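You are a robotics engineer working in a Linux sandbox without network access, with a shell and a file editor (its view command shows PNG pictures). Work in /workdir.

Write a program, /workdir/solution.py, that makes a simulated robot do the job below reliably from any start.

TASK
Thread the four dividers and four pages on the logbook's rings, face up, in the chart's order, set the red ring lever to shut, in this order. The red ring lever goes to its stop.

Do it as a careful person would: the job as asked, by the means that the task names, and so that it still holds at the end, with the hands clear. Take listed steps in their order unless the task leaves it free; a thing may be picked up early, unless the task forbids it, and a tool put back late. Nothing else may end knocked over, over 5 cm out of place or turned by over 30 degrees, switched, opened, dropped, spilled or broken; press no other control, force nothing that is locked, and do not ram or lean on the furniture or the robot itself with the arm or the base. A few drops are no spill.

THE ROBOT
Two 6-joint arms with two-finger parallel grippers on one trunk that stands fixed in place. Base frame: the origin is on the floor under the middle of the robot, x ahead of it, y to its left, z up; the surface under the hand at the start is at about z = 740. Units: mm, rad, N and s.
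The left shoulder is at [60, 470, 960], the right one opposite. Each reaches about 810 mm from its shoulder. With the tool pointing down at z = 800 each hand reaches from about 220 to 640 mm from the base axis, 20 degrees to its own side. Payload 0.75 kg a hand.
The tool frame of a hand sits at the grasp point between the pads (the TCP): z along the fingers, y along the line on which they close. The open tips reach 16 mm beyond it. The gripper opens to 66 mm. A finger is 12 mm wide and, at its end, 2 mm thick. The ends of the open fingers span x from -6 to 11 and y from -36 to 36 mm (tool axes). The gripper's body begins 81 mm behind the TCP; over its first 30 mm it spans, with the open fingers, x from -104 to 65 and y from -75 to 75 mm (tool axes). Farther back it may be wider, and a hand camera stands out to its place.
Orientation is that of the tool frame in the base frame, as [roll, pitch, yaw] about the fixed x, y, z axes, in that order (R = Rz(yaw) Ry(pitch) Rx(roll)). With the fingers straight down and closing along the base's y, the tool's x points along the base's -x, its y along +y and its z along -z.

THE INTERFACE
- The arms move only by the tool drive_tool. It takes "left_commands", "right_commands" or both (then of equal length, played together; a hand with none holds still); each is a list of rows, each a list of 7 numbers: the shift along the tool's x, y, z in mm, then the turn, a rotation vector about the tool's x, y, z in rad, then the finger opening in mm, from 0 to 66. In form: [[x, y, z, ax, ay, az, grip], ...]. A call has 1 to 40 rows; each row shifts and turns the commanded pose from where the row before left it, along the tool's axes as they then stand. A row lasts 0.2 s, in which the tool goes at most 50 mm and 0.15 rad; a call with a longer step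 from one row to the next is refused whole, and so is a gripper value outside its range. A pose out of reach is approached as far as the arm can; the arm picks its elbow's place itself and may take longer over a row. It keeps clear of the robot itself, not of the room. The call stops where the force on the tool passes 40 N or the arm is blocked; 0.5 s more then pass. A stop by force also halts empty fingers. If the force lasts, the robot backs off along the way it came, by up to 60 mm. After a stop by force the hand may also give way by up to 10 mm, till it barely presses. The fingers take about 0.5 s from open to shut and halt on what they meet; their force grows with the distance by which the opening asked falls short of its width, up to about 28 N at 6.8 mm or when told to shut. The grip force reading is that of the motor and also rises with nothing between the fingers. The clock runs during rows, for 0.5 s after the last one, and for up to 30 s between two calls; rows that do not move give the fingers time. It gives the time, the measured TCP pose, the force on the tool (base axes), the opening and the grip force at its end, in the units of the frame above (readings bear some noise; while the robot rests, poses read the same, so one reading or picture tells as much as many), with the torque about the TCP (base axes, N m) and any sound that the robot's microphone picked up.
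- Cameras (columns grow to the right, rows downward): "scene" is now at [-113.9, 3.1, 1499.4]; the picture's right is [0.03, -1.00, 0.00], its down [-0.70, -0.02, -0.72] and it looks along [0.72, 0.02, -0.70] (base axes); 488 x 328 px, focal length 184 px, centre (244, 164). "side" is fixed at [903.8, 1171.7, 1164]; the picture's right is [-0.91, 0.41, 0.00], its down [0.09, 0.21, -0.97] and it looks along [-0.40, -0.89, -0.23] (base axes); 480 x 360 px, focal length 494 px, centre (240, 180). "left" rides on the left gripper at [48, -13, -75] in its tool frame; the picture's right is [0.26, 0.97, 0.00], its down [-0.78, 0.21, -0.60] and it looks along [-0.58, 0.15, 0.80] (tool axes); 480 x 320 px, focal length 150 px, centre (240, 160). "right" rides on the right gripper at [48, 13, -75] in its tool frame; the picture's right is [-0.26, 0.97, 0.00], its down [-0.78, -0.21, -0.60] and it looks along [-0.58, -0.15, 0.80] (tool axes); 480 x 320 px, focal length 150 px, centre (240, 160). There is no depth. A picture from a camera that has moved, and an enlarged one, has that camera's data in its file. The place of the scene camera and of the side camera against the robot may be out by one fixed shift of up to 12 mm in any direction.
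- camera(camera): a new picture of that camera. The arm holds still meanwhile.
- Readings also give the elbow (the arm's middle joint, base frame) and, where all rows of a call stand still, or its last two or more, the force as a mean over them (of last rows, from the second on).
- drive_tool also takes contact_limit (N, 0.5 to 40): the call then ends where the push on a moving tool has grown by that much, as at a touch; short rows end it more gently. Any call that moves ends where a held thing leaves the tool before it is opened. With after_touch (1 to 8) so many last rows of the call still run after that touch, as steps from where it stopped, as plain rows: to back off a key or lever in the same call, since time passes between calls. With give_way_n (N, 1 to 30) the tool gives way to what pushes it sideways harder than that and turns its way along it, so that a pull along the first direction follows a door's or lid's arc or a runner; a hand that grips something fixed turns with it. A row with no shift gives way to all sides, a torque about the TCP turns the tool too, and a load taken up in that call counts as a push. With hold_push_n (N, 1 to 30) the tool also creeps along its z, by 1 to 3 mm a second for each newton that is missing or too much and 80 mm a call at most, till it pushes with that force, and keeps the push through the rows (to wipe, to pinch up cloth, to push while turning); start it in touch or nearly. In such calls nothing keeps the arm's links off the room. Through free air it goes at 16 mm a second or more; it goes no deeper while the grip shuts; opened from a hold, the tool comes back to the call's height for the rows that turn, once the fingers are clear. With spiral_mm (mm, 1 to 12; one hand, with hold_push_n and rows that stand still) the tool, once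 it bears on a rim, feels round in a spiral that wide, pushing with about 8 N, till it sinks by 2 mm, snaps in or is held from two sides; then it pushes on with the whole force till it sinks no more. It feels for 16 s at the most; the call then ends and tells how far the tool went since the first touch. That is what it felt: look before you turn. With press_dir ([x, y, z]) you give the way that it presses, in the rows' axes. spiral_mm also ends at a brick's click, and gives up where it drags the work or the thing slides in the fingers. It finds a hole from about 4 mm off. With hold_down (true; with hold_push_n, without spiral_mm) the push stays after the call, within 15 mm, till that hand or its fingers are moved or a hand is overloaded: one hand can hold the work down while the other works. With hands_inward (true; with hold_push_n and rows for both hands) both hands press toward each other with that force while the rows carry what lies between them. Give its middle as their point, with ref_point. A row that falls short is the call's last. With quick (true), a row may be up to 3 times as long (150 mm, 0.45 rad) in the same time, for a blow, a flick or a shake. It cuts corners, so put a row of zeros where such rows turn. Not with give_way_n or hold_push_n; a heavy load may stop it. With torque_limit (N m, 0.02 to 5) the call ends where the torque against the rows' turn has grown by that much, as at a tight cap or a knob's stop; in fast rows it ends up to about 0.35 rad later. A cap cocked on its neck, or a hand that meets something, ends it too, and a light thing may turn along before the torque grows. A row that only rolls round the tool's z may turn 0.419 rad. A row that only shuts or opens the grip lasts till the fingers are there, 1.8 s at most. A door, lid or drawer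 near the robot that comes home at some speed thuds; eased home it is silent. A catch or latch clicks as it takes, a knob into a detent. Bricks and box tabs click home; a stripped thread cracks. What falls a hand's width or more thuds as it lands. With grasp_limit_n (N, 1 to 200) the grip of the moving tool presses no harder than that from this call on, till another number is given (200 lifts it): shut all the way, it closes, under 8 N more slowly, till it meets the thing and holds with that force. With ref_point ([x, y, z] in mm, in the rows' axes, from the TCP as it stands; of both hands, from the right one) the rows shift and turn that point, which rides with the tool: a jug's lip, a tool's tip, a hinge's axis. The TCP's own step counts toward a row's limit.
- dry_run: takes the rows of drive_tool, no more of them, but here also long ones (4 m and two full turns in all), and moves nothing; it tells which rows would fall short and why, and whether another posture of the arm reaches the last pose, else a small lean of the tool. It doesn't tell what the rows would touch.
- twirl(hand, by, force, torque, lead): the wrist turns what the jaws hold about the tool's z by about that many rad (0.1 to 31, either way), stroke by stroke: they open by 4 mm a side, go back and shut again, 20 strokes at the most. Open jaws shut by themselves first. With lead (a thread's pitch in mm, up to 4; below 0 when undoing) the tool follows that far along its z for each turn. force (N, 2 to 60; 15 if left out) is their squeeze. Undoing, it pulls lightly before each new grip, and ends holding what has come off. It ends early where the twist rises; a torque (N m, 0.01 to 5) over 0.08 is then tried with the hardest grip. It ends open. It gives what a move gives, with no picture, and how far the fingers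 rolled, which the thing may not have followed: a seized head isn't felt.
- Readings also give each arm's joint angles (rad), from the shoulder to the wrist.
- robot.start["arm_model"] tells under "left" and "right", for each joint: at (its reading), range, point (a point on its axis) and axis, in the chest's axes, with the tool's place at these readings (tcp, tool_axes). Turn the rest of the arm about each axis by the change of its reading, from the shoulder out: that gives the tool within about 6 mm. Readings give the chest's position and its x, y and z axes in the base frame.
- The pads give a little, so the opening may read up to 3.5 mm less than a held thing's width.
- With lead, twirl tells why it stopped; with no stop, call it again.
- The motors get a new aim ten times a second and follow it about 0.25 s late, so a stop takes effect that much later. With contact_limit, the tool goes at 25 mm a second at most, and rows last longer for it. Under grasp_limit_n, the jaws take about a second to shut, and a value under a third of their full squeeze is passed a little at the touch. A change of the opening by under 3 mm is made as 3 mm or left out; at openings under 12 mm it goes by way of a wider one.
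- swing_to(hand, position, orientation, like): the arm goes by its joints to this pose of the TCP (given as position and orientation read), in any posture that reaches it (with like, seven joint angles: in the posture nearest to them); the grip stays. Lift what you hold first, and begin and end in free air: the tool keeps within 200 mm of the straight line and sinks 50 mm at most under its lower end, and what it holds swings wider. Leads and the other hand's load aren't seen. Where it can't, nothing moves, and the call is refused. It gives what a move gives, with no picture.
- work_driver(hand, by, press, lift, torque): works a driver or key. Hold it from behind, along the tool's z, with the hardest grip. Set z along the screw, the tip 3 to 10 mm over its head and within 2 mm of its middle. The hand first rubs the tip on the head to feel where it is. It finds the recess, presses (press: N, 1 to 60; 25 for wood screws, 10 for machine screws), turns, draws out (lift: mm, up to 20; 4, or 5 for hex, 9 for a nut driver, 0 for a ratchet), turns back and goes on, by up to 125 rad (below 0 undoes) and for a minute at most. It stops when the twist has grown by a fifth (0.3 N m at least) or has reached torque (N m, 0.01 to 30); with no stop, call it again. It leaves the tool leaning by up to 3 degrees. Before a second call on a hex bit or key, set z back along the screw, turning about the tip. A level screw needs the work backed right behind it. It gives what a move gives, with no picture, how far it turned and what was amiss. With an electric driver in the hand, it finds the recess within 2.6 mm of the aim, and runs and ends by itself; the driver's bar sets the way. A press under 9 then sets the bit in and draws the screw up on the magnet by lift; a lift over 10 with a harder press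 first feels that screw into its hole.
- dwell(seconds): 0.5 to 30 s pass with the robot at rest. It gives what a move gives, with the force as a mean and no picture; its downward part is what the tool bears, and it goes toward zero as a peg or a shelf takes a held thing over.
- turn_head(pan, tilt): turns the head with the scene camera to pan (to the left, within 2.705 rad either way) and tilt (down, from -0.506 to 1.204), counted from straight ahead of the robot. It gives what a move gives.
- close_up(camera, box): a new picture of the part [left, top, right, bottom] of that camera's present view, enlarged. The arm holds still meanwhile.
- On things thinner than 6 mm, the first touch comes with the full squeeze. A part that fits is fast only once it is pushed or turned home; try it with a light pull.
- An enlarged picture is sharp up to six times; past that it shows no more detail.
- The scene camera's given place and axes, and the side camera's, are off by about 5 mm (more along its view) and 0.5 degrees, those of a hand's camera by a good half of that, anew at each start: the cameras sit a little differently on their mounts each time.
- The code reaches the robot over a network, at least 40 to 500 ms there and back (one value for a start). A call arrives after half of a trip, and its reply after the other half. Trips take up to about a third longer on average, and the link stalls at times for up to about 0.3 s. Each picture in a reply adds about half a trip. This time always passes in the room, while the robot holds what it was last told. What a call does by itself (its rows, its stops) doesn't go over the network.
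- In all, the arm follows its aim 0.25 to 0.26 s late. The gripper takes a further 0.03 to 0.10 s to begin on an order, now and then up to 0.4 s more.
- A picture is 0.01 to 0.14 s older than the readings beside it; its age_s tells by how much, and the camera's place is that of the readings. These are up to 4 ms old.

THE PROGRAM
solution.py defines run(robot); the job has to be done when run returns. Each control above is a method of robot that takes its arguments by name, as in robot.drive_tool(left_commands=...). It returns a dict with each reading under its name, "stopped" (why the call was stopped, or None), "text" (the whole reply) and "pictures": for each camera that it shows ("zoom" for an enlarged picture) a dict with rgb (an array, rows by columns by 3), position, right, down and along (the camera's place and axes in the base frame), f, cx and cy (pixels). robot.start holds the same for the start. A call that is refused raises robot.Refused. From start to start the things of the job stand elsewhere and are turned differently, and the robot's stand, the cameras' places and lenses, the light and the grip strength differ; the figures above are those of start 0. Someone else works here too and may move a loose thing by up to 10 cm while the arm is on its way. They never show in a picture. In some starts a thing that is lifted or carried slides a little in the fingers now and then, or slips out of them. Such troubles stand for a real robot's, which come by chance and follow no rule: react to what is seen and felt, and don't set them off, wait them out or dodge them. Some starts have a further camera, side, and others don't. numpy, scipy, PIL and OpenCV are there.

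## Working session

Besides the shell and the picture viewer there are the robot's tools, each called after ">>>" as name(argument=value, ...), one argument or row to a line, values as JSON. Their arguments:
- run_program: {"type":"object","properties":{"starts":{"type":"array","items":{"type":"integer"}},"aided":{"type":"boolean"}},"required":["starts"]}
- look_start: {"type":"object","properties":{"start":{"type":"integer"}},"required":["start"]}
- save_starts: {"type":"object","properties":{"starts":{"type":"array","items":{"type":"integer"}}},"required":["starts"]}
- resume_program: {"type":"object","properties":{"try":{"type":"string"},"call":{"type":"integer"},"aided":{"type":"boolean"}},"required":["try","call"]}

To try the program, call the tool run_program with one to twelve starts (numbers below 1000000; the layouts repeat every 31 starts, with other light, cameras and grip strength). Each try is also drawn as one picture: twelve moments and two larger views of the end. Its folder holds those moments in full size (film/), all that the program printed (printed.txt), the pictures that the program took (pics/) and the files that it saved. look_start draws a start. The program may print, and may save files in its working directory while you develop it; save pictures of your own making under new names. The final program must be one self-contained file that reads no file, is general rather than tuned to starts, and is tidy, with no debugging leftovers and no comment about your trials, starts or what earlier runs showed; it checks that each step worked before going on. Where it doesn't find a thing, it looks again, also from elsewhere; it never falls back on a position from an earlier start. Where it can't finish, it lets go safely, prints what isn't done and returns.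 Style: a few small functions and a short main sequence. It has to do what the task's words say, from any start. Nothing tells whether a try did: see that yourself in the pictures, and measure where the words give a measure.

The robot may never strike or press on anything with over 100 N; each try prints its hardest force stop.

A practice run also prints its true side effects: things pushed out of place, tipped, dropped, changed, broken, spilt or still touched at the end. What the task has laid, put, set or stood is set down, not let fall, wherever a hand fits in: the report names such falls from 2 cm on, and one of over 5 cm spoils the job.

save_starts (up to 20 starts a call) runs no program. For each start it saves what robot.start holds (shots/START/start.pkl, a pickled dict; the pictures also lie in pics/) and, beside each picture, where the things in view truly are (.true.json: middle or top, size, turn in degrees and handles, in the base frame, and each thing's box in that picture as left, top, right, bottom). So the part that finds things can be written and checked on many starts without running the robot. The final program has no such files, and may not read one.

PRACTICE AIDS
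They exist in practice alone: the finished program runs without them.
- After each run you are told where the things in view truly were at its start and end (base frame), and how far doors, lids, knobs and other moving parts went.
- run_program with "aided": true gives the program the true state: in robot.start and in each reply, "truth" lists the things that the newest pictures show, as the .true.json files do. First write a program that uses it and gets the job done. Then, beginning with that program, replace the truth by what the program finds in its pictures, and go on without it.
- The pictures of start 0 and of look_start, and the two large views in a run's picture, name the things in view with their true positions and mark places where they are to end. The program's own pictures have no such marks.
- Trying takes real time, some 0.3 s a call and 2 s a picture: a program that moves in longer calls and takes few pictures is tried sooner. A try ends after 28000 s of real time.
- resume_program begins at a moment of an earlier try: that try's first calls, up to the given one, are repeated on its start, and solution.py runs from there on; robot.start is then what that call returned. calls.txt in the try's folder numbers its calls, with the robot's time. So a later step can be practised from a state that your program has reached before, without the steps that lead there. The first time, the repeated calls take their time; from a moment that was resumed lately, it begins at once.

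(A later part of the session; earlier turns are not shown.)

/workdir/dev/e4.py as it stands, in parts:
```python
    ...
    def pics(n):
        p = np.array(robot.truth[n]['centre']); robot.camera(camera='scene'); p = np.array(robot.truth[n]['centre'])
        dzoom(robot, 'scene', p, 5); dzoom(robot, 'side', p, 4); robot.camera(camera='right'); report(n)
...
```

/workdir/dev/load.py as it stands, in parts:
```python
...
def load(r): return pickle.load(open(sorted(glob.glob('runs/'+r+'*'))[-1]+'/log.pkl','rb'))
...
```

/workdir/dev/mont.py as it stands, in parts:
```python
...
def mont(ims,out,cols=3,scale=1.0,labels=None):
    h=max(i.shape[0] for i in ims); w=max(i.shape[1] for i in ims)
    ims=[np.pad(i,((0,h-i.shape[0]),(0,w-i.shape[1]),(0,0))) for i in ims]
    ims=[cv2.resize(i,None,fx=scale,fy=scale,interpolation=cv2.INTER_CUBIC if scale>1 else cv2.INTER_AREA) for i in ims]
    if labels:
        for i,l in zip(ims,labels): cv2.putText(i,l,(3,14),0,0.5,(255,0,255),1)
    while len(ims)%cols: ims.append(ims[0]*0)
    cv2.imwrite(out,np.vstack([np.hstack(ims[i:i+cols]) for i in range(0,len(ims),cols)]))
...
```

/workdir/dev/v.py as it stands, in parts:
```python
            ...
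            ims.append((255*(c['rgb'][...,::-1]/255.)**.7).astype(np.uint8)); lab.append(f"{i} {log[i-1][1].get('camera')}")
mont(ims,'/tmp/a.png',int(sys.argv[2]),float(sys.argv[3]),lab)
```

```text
truly, at the end (base frame, mm): blue divider middle [503.0, -80.0, 744.0], turned -108.0 degrees; shut down page middle [504.0, -75.0, 745.0], its own corners [[442.0, 2.0, 745.0], [404.0, -99.0, 745.0], [564.0, -160.0, 745.0], [602.0, -59.0, 745.0]], 100% lying open; green divider middle [505.0, -81.0, 746.0], turned -108.0 degrees; cameras page middle [503.0, -75.0, 747.0], its own corners [[440.0, 1.0, 747.0], [403.0, -101.0, 747.0], [564.0, -158.0, 747.0], [600.0, -57.0, 747.0]], 100% lying open; yellow divider middle [503.0, -80.0, 748.0], turned -108.0 degrees; batteries page middle [503.0, -75.0, 749.0], its own corners [[439.0, 1.0, 749.0], [403.0, -101.0, 749.0], [564.0, -158.0, 749.0], [600.0, -57.0, 749.0]], 100% lying open; red divider middle [503.0, -80.0, 750.0], turned -108.0 degrees; start up page middle [505.0, -77.0, 751.0], its own corners [[439.0, -4.0, 751.0], [406.0, -107.0, 750.0], [569.0, -158.0, 750.0], [602.0, -55.0, 751.0]], 100% lying open; logbook binder middle [508.0, -68.0, 756.0], turned -108.0 degrees; red ring lever middle [453.0, 17.0, 761.0], turned to -0.0 degrees (shut 0.0, open 45.0)
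truly, parts that move: red ring lever turns from 0 (shut) to 45 (open) degrees: 45 at the start, -0 to 45 on the way, -0 at the end; logbook ring bow turns from 0 (shut) to 45 (open) degrees: 45 at the start, -0 to 45 on the way, -0 at the end; logbook spine turns from 90 (shut) to 0 (open) degrees: -0 at the start, -1.9 to 0.1 on the way, -0 at the end; logbook front cover turns from 90 (shut) to 0 (open) degrees: -0 at the start, -0.1 to 1.4 on the way, -0 at the end; hole punch lever turns from 0 (shut) to 16 (open) degrees: -0 at the start, -0 to -0 on the way, -0 at the end
All eight sheets are on the rings, and the rings are shut.

start 516011: the program ran to its end; ended at 915 s after 602 calls; force stops 0; side effects: none; picture: runs/042_start516011/film.png
truly, at the start (base frame, mm): blue divider middle [553.0, 269.0, 786.0], turned -97.0 degrees; shut down page middle [380.0, -254.0, 762.0], its own corners [[294.0, -204.0, 761.0], [294.0, -312.0, 762.0], [465.0, -312.0, 762.0], [465.0, -204.0, 762.0]], 100% lying open; green divider middle [547.0, -413.0, 786.0], turned -90.0 degrees; cameras page middle [380.0, 436.0, 762.0], its own corners [[295.0, 486.0, 761.0], [295.0, 378.0, 761.0], [466.0, 378.0, 762.0], [466.0, 486.0, 762.0]], 100% lying open; yellow divider middle [545.0, 444.0, 786.0], turned -85.0 degrees; batteries page middle [380.0, -388.0, 762.0], its own corners [[294.0, -338.0, 761.0], [294.0, -446.0, 761.0], [465.0, -446.0, 762.0], [465.0, -338.0, 762.0]], 100% lying open; red divider middle [568.0, -250.0, 786.0], turned -90.0 degrees; start up page middle [380.0, 302.0, 762.0], its own corners [[295.0, 352.0, 761.0], [295.0, 244.0, 761.0], [466.0, 244.0, 762.0], [466.0, 352.0, 762.0]], 100% lying open; logbook binder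 middle [516.0, -63.0, 756.0], turned -89.0 degrees; red ring lever middle [429.0, 0.0, 751.0], turned to 45.0 degrees (shut 0.0, open 45.0); logbook front cover middle [514.0, 142.0, 741.0], turned to -0.0 degrees (shut 90.0, open 0.0); logbook ring bow middle [515.0, 14.0, 774.0], turned to 45.0 degrees (shut 0.0, open 45.0); logbook spine middle [515.0, 40.0, 741.0], turned to -0.0 degrees (shut 90.0, open 0.0)
truly, at the end (base frame, mm): blue divider middle [513.0, -70.0, 744.0], turned -91.0 degrees; shut down page middle [514.0, -73.0, 745.0], its own corners [[427.0, -27.0, 745.0], [431.0, -135.0, 745.0], [602.0, -128.0, 745.0], [598.0, -20.0, 745.0]], 100% lying open; green divider middle [517.0, -68.0, 746.0], turned -88.0 degrees; cameras page middle [515.0, -66.0, 747.0], its own corners [[429.0, -16.0, 747.0], [430.0, -124.0, 747.0], [601.0, -123.0, 747.0], [600.0, -15.0, 747.0]], 100% lying open; yellow divider middle [517.0, -69.0, 748.0], turned -88.0 degrees; batteries page middle [515.0, -66.0, 749.0], its own corners [[429.0, -16.0, 749.0], [429.0, -124.0, 749.0], [600.0, -124.0, 749.0], [600.0, -16.0, 749.0]], 100% lying open; red divider middle [516.0, -71.0, 750.0], turned -89.0 degrees; start up page middle [518.0, -65.0, 751.0], its own corners [[430.0, -19.0, 751.0], [435.0, -127.0, 750.0], [606.0, -119.0, 750.0], [601.0, -11.0, 751.0]], 100% lying open; logbook binder middle [515.0, -58.0, 756.0], turned -89.0 degrees; red ring lever middle [435.0, 4.0, 761.0], turned to -0.0 degrees (shut 0.0, open 45.0)
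truly, parts that move: red ring lever turns from 0 (shut) to 45 (open) degrees: 45 at the start, -0 to 45 on the way, -0 at the end; logbook front cover turns from 90 (shut) to 0 (open) degrees: -0 at the start, -0 to 1.4 on the way, -0 at the end; logbook ring bow turns from 0 (shut) to 45 (open) degrees: 45 at the start, -0 to 45 on the way, -0 at the end; logbook spine turns from 90 (shut) to 0 (open) degrees: -0 at the start, -1.9 to -0 on the way, -0 at the end; hole punch lever turns from 0 (shut) to 16 (open) degrees: -0 at the start, -0 to -0 on the way, -0 at the end
All eight sheets are on the rings, and the rings are shut.

start 868737: the program ran to its end; ended at 989 s after 616 calls; force stops 0; side effects: none; picture: runs/042_start868737/film.png
truly, at the start (base frame, mm): blue divider middle [554.0, 281.0, 786.0], turned -97.0 degrees; shut down page middle [380.0, -254.0, 762.0], its own corners [[295.0, -204.0, 761.0], [294.0, -312.0, 762.0], [465.0, -312.0, 762.0], [465.0, -204.0, 762.0]], 100% lying open; green divider middle [542.0, -413.0, 786.0], turned -95.0 degrees; cameras page middle [380.0, 436.0, 762.0], its own corners [[295.0, 486.0, 761.0], [295.0, 378.0, 761.0], [465.0, 378.0, 762.0], [465.0, 486.0, 762.0]], 100% lying open; yellow divider middle [560.0, 462.0, 786.0], turned -91.0 degrees; batteries page middle [380.0, -388.0, 762.0], its own corners [[295.0, -338.0, 761.0], [295.0, -446.0, 761.0], [465.0, -446.0, 762.0], [465.0, -338.0, 762.0]], 100% lying open; red divider middle [568.0, -250.0, 786.0], turned -90.0 degrees; start up page middle [380.0, 302.0, 762.0], its own corners [[295.0, 352.0, 761.0], [295.0, 244.0, 761.0], [465.0, 244.0, 762.0], [465.0, 352.0, 762.0]], 100% lying open; logbook binder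 middle [450.0, -68.0, 756.0], turned -75.0 degrees; red ring lever middle [349.0, -28.0, 751.0], turned to 45.0 degrees (shut 0.0, open 45.0); logbook front cover middle [398.0, 131.0, 741.0], turned to -0.0 degrees (shut 90.0, open 0.0); logbook ring bow middle [430.0, 7.0, 774.0], turned to 45.0 degrees (shut 0.0, open 45.0); logbook spine middle [424.0, 32.0, 741.0], turned to -0.0 degrees (shut 90.0, open 0.0)
truly, at the end (base frame, mm): blue divider middle [450.0, -78.0, 744.0], turned -77.0 degrees; shut down page middle [448.0, -75.0, 745.0], its own corners [[354.0, -43.0, 745.0], [375.0, -149.0, 745.0], [543.0, -115.0, 745.0], [522.0, -9.0, 745.0]], 100% lying open; green divider middle [450.0, -80.0, 746.0], turned -77.0 degrees; cameras page middle [448.0, -75.0, 747.0], its own corners [[354.0, -43.0, 747.0], [375.0, -149.0, 747.0], [543.0, -115.0, 747.0], [522.0, -9.0, 747.0]], 100% lying open; yellow divider middle [452.0, -76.0, 748.0], turned -76.0 degrees; batteries page middle [448.0, -75.0, 749.0], its own corners [[354.0, -43.0, 749.0], [376.0, -149.0, 749.0], [543.0, -115.0, 749.0], [522.0, -9.0, 749.0]], 100% lying open; red divider middle [449.0, -78.0, 750.0], turned -77.0 degrees; start up page middle [449.0, -73.0, 751.0], its own corners [[354.0, -46.0, 751.0], [381.0, -150.0, 750.0], [546.0, -108.0, 751.0], [520.0, -3.0, 751.0]], 100% lying open; logbook binder middle [448.0, -67.0, 756.0], turned -76.0 degrees; red ring lever middle [356.0, -23.0, 761.0], turned to -0.0 degrees (shut 0.0, open 45.0)
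truly, parts that move: red ring lever turns from 0 (shut) to 45 (open) degrees: 45 at the start, -0 to 45 on the way, -0 at the end; logbook front cover turns from 90 (shut) to 0 (open) degrees: -0 at the start, -0 to 1.8 on the way, -0 at the end; logbook ring bow turns from 0 (shut) to 45 (open) degrees: 45 at the start, -0 to 45 on the way, -0 at the end; logbook spine turns from 90 (shut) to 0 (open) degrees: -0 at the start, -2.4 to -0 on the way, -0 at the end; hole punch lever turns from 0 (shut) to 16 (open) degrees: -0 at the start, -0 to -0 on the way, -0 at the end
All eight sheets are on the rings, and the rings are shut.

start 596812: the program ran to its end; ended at 947 s after 601 calls; force stops 0; side effects: none; picture: runs/042_start596812/film.png
truly, at the start (base frame, mm): blue divider middle [500.0, 218.0, 786.0], turned -88.0 degrees; shut down page middle [330.0, -304.0, 762.0], its own corners [[244.0, -254.0, 761.0], [244.0, -362.0, 762.0], [415.0, -362.0, 762.0], [415.0, -254.0, 762.0]], 100% lying open; green divider middle [505.0, -462.0, 786.0], turned -82.0 degrees; cameras page middle [330.0, 386.0, 762.0], its own corners [[245.0, 436.0, 761.0], [245.0, 328.0, 761.0], [416.0, 328.0, 762.0], [416.0, 436.0, 762.0]], 100% lying open; yellow divider middle [518.0, 390.0, 786.0], turned -90.0 degrees; batteries page middle [330.0, -438.0, 762.0], its own corners [[244.0, -388.0, 761.0], [244.0, -496.0, 761.0], [415.0, -496.0, 762.0], [415.0, -388.0, 762.0]], 100% lying open; red divider middle [506.0, -278.0, 786.0], turned -83.0 degrees; start up page middle [330.0, 252.0, 762.0], its own corners [[245.0, 302.0, 761.0], [245.0, 194.0, 761.0], [416.0, 194.0, 762.0], [416.0, 302.0, 762.0]], 100% lying open; logbook binder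 middle [457.0, -108.0, 756.0], turned -90.0 degrees; red ring lever middle [371.0, -43.0, 751.0], turned to 45.0 degrees (shut 0.0, open 45.0); logbook ring bow middle [457.0, -31.0, 774.0], turned to 45.0 degrees (shut 0.0, open 45.0); logbook front cover middle [458.0, 98.0, 741.0], turned to -0.0 degrees (shut 90.0, open 0.0); logbook spine middle [458.0, -5.0, 741.0], turned to -0.0 degrees (shut 90.0, open 0.0); filing chart middle [750.0, 4.0, 873.0], turned -98.0 degrees
truly, at the end (base frame, mm): blue divider middle [453.0, -122.0, 744.0], turned -92.0 degrees; shut down page middle [454.0, -119.0, 745.0], its own corners [[370.0, -67.0, 745.0], [367.0, -175.0, 745.0], [538.0, -179.0, 745.0], [541.0, -71.0, 745.0]], 100% lying open; green divider middle [454.0, -122.0, 746.0], turned -91.0 degrees; cameras page middle [454.0, -119.0, 747.0], its own corners [[370.0, -67.0, 747.0], [367.0, -175.0, 747.0], [538.0, -178.0, 747.0], [540.0, -70.0, 747.0]], 100% lying open; yellow divider middle [455.0, -122.0, 748.0], turned -91.0 degrees; batteries page middle [453.0, -119.0, 749.0], its own corners [[369.0, -68.0, 749.0], [367.0, -176.0, 749.0], [538.0, -178.0, 749.0], [540.0, -70.0, 749.0]], 100% lying open; red divider middle [454.0, -123.0, 750.0], turned -91.0 degrees; start up page middle [456.0, -117.0, 751.0], its own corners [[369.0, -69.0, 752.0], [372.0, -177.0, 750.0], [543.0, -173.0, 750.0], [540.0, -65.0, 751.0]], 100% lying open; logbook binder middle [456.0, -110.0, 756.0], turned -90.0 degrees; red ring lever middle [377.0, -46.0, 761.0], turned to -0.0 degrees (shut 0.0, open 45.0); box file middle [755.0, -550.0, 920.0], turned -90.0 degrees
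truly, parts that move: red ring lever turns from 0 (shut) to 45 (open) degrees: 45 at the start, -0 to 45 on the way, -0 at the end; logbook ring bow turns from 0 (shut) to 45 (open) degrees: 45 at the start, -0 to 45 on the way, -0 at the end; logbook front cover turns from 90 (shut) to 0 (open) degrees: -0 at the start, -0 to 1.2 on the way, -0 at the end; logbook spine turns from 90 (shut) to 0 (open) degrees: -0 at the start, -1.7 to -0 on the way, -0 at the end; hole punch lever turns from 0 (shut) to 16 (open) degrees: -0 at the start, -0 to -0 on the way, -0 at the end
A step was broken off, because it is not to be seen in the fingers
All eight sheets are on the rings, and the rings are shut.

start 193057: the program ran to its end; ended at 1082 s after 607 calls; force stops 0; side effects: none; picture: runs/042_start193057/film.png
truly, at the start (base frame, mm): blue divider middle [572.0, 173.0, 786.0], turned -90.0 degrees; shut down page middle [380.0, -354.0, 762.0], its own corners [[294.0, -304.0, 761.0], [294.0, -412.0, 762.0], [465.0, -412.0, 762.0], [465.0, -304.0, 762.0]], 100% lying open; green divider middle [546.0, -517.0, 786.0], turned -97.0 degrees; cameras page middle [380.0, 336.0, 762.0], its own corners [[295.0, 386.0, 761.0], [295.0, 278.0, 761.0], [466.0, 278.0, 762.0], [466.0, 386.0, 762.0]], 100% lying open; yellow divider middle [549.0, 345.0, 786.0], turned -96.0 degrees; batteries page middle [380.0, -488.0, 762.0], its own corners [[294.0, -438.0, 761.0], [294.0, -546.0, 761.0], [465.0, -546.0, 762.0], [465.0, -438.0, 762.0]], 100% lying open; red divider middle [568.0, -350.0, 786.0], turned -90.0 degrees; start up page middle [380.0, 202.0, 762.0], its own corners [[295.0, 252.0, 761.0], [295.0, 144.0, 761.0], [466.0,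 144.0, 762.0], [466.0, 252.0, 762.0]], 100% lying open; logbook binder middle [439.0, -184.0, 756.0], turned -94.0 degrees; red ring lever middle [357.0, -114.0, 751.0], turned to 45.0 degrees (shut 0.0, open 45.0); logbook front cover middle [455.0, 20.0, 741.0], turned to -0.0 degrees (shut 90.0, open 0.0); logbook ring bow middle [445.0, -108.0, 774.0], turned to 45.0 degrees (shut 0.0, open 45.0); logbook spine middle [447.0, -82.0, 741.0], turned to -0.0 degrees (shut 90.0, open 0.0); box file middle [805.0, -600.0, 920.0], turned -90.0 degrees
truly, at the end (base frame, mm): blue divider middle [435.0, -196.0, 744.0], turned -96.0 degrees; shut down page middle [439.0, -192.0, 745.0], its own corners [[355.0, -140.0, 745.0], [352.0, -247.0, 745.0], [522.0, -253.0, 745.0], [526.0, -145.0, 745.0]], 100% lying open; green divider middle [437.0, -196.0, 746.0], turned -96.0 degrees; cameras page middle [438.0, -191.0, 747.0], its own corners [[356.0, -135.0, 747.0], [349.0, -243.0, 747.0], [519.0, -255.0, 747.0], [527.0, -147.0, 747.0]], 100% lying open; yellow divider middle [437.0, -197.0, 748.0], turned -96.0 degrees; batteries page middle [438.0, -192.0, 749.0], its own corners [[356.0, -137.0, 749.0], [350.0, -245.0, 749.0], [520.0, -255.0, 749.0], [527.0, -147.0, 749.0]], 100% lying open; red divider middle [437.0, -197.0, 750.0], turned -96.0 degrees; start up page middle [439.0, -192.0, 751.0], its own corners [[355.0, -141.0, 749.0], [353.0, -248.0, 750.0], [524.0, -252.0, 750.0], [526.0, -144.0, 751.0]], 100% lying open; logbook binder middle [438.0, -184.0, 756.0], turned -94.0 degrees; red ring lever middle [364.0, -114.0, 761.0], turned to -0.0 degrees (shut 0.0, open 45.0); logbook ring bow middle [442.0, -131.0, 775.0], turned to -0.0 degrees (shut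 0.0, open 45.0)
truly, parts that move: red ring lever turns from 0 (shut) to 45 (open) degrees: 45 at the start, -0 to 45 on the way, -0 at the end; logbook front cover turns from 90 (shut) to 0 (open) degrees: -0 at the start, -0 to 1.2 on the way, -0 at the end; logbook ring bow turns from 0 (shut) to 45 (open) degrees: 45 at the start, -0 to 45 on the way, -0 at the end; logbook spine turns from 90 (shut) to 0 (open) degrees: -0 at the start, -1.6 to -0 on the way, -0 at the end; hole punch lever turns from 0 (shut) to 16 (open) degrees: -0 at the start, -0 to -0 on the way, -0 at the end
All eight sheets are on the rings, and the rings are shut.

start 187723: the program ran to its end; ended at 959 s after 555 calls; force stops 0; side effects: none; picture: runs/042_start187723/film.png
truly, at the start (base frame, mm): blue divider middle [562.0, 288.0, 786.0], turned -90.0 degrees; shut down page middle [380.0, -254.0, 762.0], its own corners [[294.0, -204.0, 761.0], [294.0, -312.0, 762.0], [465.0, -312.0, 762.0], [465.0, -204.0, 762.0]], 100% lying open; green divider middle [561.0, -400.0, 786.0], turned -91.0 degrees; cameras page middle [380.0, 436.0, 762.0], its own corners [[295.0, 486.0, 761.0], [295.0, 378.0, 761.0], [466.0, 378.0, 762.0], [466.0, 486.0, 762.0]], 100% lying open; yellow divider middle [553.0, 440.0, 786.0], turned -89.0 degrees; batteries page middle [380.0, -388.0, 762.0], its own corners [[294.0, -338.0, 761.0], [294.0, -446.0, 761.0], [465.0, -446.0, 762.0], [465.0, -338.0, 762.0]], 100% lying open; red divider middle [568.0, -250.0, 786.0], turned -90.0 degrees; start up page middle [380.0, 302.0, 762.0], its own corners [[295.0, 352.0, 761.0], [295.0, 244.0, 761.0], [466.0, 244.0, 762.0], [466.0, 352.0, 762.0]], 100% lying open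; logbook binder middle [503.0, -70.0, 756.0], turned -79.0 degrees; red ring lever middle [406.0, -24.0, 751.0], turned to 45.0 degrees (shut 0.0, open 45.0); logbook front cover middle [464.0, 132.0, 741.0], turned to -0.0 degrees (shut 90.0, open 0.0); logbook ring bow middle [488.0, 6.0, 774.0], turned to 45.0 degrees (shut 0.0, open 45.0); logbook spine middle [484.0, 31.0, 741.0], turned to -0.0 degrees (shut 90.0, open 0.0)
truly, at the end (base frame, mm): blue divider middle [498.0, -77.0, 744.0], turned -83.0 degrees; shut down page middle [498.0, -73.0, 745.0], its own corners [[407.0, -34.0, 745.0], [421.0, -141.0, 745.0], [590.0, -120.0, 745.0], [577.0, -13.0, 745.0]], 100% lying open; green divider middle [501.0, -76.0, 746.0], turned -81.0 degrees; cameras page middle [498.0, -74.0, 747.0], its own corners [[407.0, -36.0, 747.0], [422.0, -143.0, 747.0], [591.0, -119.0, 747.0], [576.0, -12.0, 747.0]], 100% lying open; yellow divider middle [500.0, -77.0, 748.0], turned -82.0 degrees; batteries page middle [499.0, -73.0, 749.0], its own corners [[407.0, -37.0, 749.0], [424.0, -144.0, 749.0], [593.0, -117.0, 749.0], [576.0, -11.0, 749.0]], 100% lying open; red divider middle [500.0, -78.0, 750.0], turned -81.0 degrees; start up page middle [500.0, -72.0, 751.0], its own corners [[407.0, -38.0, 751.0], [427.0, -144.0, 750.0], [595.0, -113.0, 750.0], [575.0, -7.0, 751.0]], 100% lying open; logbook binder middle [498.0, -64.0, 756.0], turned -81.0 degrees; red ring lever middle [411.0, -14.0, 761.0], turned to -0.0 degrees (shut 0.0, open 45.0)
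truly, parts that move: red ring lever turns from 0 (shut) to 45 (open) degrees: 45 at the start, -0 to 45 on the way, -0 at the end; logbook front cover turns from 90 (shut) to 0 (open) degrees: -0 at the start, -0 to 1.9 on the way, -0 at the end; logbook ring bow turns from 0 (shut) to 45 (open) degrees: 45 at the start, -0 to 45 on the way, -0 at the end; logbook spine turns from 90 (shut) to 0 (open) degrees: -0 at the start, -2.6 to -0 on the way, -0 at the end; hole punch lever turns from 0 (shut) to 16 (open) degrees: -0 at the start, -0 to -0 on the way, -0 at the end
All eight sheets are on the rings, and the rings are shut.
```

```bash
cd /workdir && cat > dev/pics.py <<'E'
# pics.py RUN : list the program's own camera pictures by call number (final-file runs)
import sys,glob,json,numpy as np
def index(run):
    calls=[l.split() for l in open(f'runs/{run}/calls.txt') if l[0].isdigit()]
    zc=[int(c[0]) for c in calls if c[3]=='close_up']
    zs=sorted(glob.glob(f'runs/{run}/pics/*_zoom.png'),key=lambda p:int(p.split('/')[-1].split('_')[0]))
    return calls,zc,zs
if __name__=='__main__':
    calls,zc,zs=index(sys.argv[1]); print(len(zc),len(zs))
    print(' '.join(c[0]+c[3][:2] for c in calls[int(sys.argv[2]):int(sys.argv[3])] if c[3]!='drive_tool'))
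E
python3 dev/pics.py 042_start516011 100 260; python3 dev/pics.py 042_start516011 560 602; ls runs/042_start516011/pics | head -8; ls runs/042_start516011/film; cat dev/mont.py
```

```text
168 168
103ca 104ca 105cl 113dr 115cl 116ca 118ca 119cl 120cl 123cl 124cl 128cl 129cl 133cl 134cl 136cl 137cl 139cl 140cl 142cl 143cl 149cl 150cl 151cl 152dr 154ca 156ca 168ca 169ca 170cl 178ca 179ca 180cl 188dr 190cl 191ca 193ca 194cl 195cl 198cl 199cl 203cl 204cl 208cl 209cl 211cl 212cl 218cl 219cl 220cl 221dr 223ca 225ca 238ca 239ca 240cl 247dr 249cl 250ca 252ca 253cl 254cl 257cl 258cl
168 168
561cl 563cl 564cl 566cl 567cl 569cl 570cl 572cl 573cl 579cl 580cl 581cl 582dr 584ca 586ca 601cl 602cl
000_left.json
000_left.png
000_right.json
000_right.png
000_scene.json
000_scene.png
000_side.json
000_side.png
00_0s.png
01_29s.png
02_65s.png
03_104s.png
04_153s.png
05_216s.png
06_305s.png
07_421s.png
08_585s.png
09_683s.png
10_804s.png
11_915s.png
import sys,cv2,numpy as np
def mont(ims,out,cols=3,scale=1.0,labels=None):
    h=max(i.shape[0] for i in ims); w=max(i.shape[1] for i in ims)
    ims=[np.pad(i,((0,h-i.shape[0]),(0,w-i.shape[1]),(0,0))) for i in ims]
    ims=[cv2.resize(i,None,fx=scale,fy=scale,interpolation=cv2.INTER_CUBIC if scale>1 else cv2.INTER_AREA) for i in ims]
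    if labels:
        for i,l in zip(ims,labels): cv2.putText(i,l,(3,14),0,0.5,(255,0,255),1)
    while len(ims)%cols: ims.append(ims[0]*0)
    cv2.imwrite(out,np.vstack([np.hstack(ims[i:i+cols]) for i in range(0,len(ims),cols)]))
if __name__=='__main__':
    fs=sys.argv[4:]
    mont([cv2.imread(f) for f in fs],sys.argv[1],int(sys.argv[2]),float(sys.argv[3]),[f.split('/')[-1][:-4] for f in fs])
```

```bash
cd /workdir && cat > dev/z.py <<'E'
# z.py RUN cols scale calls... : enlarged pictures of a final-file run
import sys,cv2,numpy as np; sys.path.insert(0,'dev')
from pics import index
from mont import mont
calls,zc,zs=index(sys.argv[1]); ns=[int(a) for a in sys.argv[4:]]
mont([(255*(cv2.imread(zs[zc.index(n)])/255.)**.8).astype(np.uint8) for n in ns],'/tmp/a.png',int(sys.argv[2]),float(sys.argv[3]),list(map(str,ns)))
E
python3 dev/z.py 042_start516011 3 1 139 140 142 143 150 194 195 208 209 211 212 219
```

```text
(no output)
```

View /tmp/a.png

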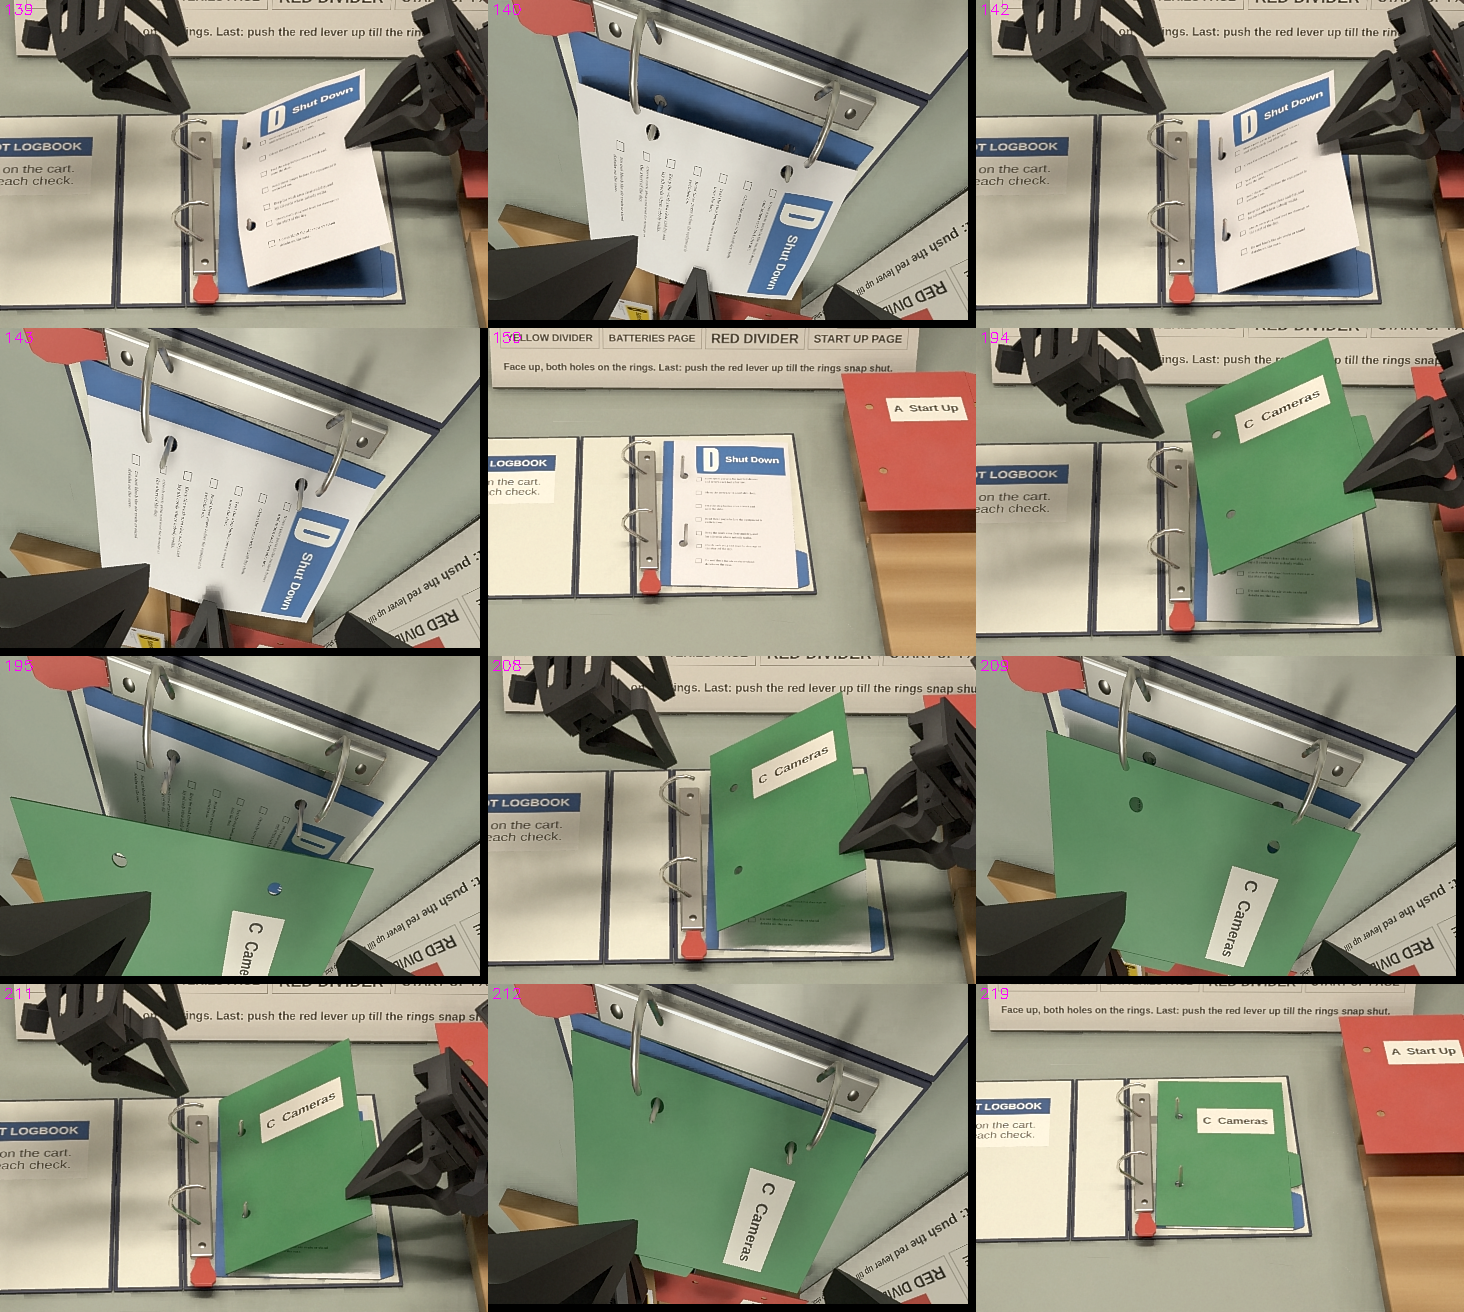

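```bash
cd /workdir && python3 - <<'E'
import sys,cv2,json,glob,numpy as np; sys.path.insert(0,'dev')
from pics import index
from mont import mont
run='042_start516011'
calls,zc,zs=index(run)
# pictures that follow two parks: binder check, sheet check
names=[c[3] for c in calls]
ns=[i+1 for i in range(30,len(names)-1) if names[i]=='close_up' and names[i+1]=='close_up' and (i+2>=len(names) or names[i+2]=='close_up')]
print(ns)
ims=[]
for n in ns[1:]:
    p=zs[zc.index(n)]; J=json.load(open(p[:-4]+'.json')); im=cv2.imread(p)
    R=np.array([J['right'],J['down'],J['along']]); q=R@(np.array([516,-65,748])-J['position']); u=(J['cx']+J['f']*q[0]/q[2],J['cy']+J['f']*q[1]/q[2])
    ims.append(cv2.getRectSubPix(im,(230,210),u))
mont(ims,'/tmp/a.png',4,1.7,list(map(str,ns[1:])))
print(sorted(glob.glob(f'runs/{run}/pics/*.png'))[-28:])
E
```

```text
[72, 149, 218, 281, 330, 423, 507, 579, 601]
['runs/042_start516011/pics/593_zoom.png', 'runs/042_start516011/pics/594_left.png', 'runs/042_start516011/pics/596_right.png', 'runs/042_start516011/pics/597_zoom.png', 'runs/042_start516011/pics/598_zoom.png', 'runs/042_start516011/pics/601_zoom.png', 'runs/042_start516011/pics/602_zoom.png', 'runs/042_start516011/pics/604_zoom.png', 'runs/042_start516011/pics/605_zoom.png', 'runs/042_start516011/pics/609_zoom.png', 'runs/042_start516011/pics/610_zoom.png', 'runs/042_start516011/pics/613_zoom.png', 'runs/042_start516011/pics/614_zoom.png', 'runs/042_start516011/pics/617_zoom.png', 'runs/042_start516011/pics/618_zoom.png', 'runs/042_start516011/pics/620_zoom.png', 'runs/042_start516011/pics/621_zoom.png', 'runs/042_start516011/pics/623_zoom.png', 'runs/042_start516011/pics/624_zoom.png', 'runs/042_start516011/pics/626_zoom.png', 'runs/042_start516011/pics/627_zoom.png', 'runs/042_start516011/pics/633_zoom.png',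 'runs/042_start516011/pics/634_zoom.png', 'runs/042_start516011/pics/635_zoom.png', 'runs/042_start516011/pics/638_right.png', 'runs/042_start516011/pics/640_right.png', 'runs/042_start516011/pics/656_zoom.png', 'runs/042_start516011/pics/657_zoom.png']
```

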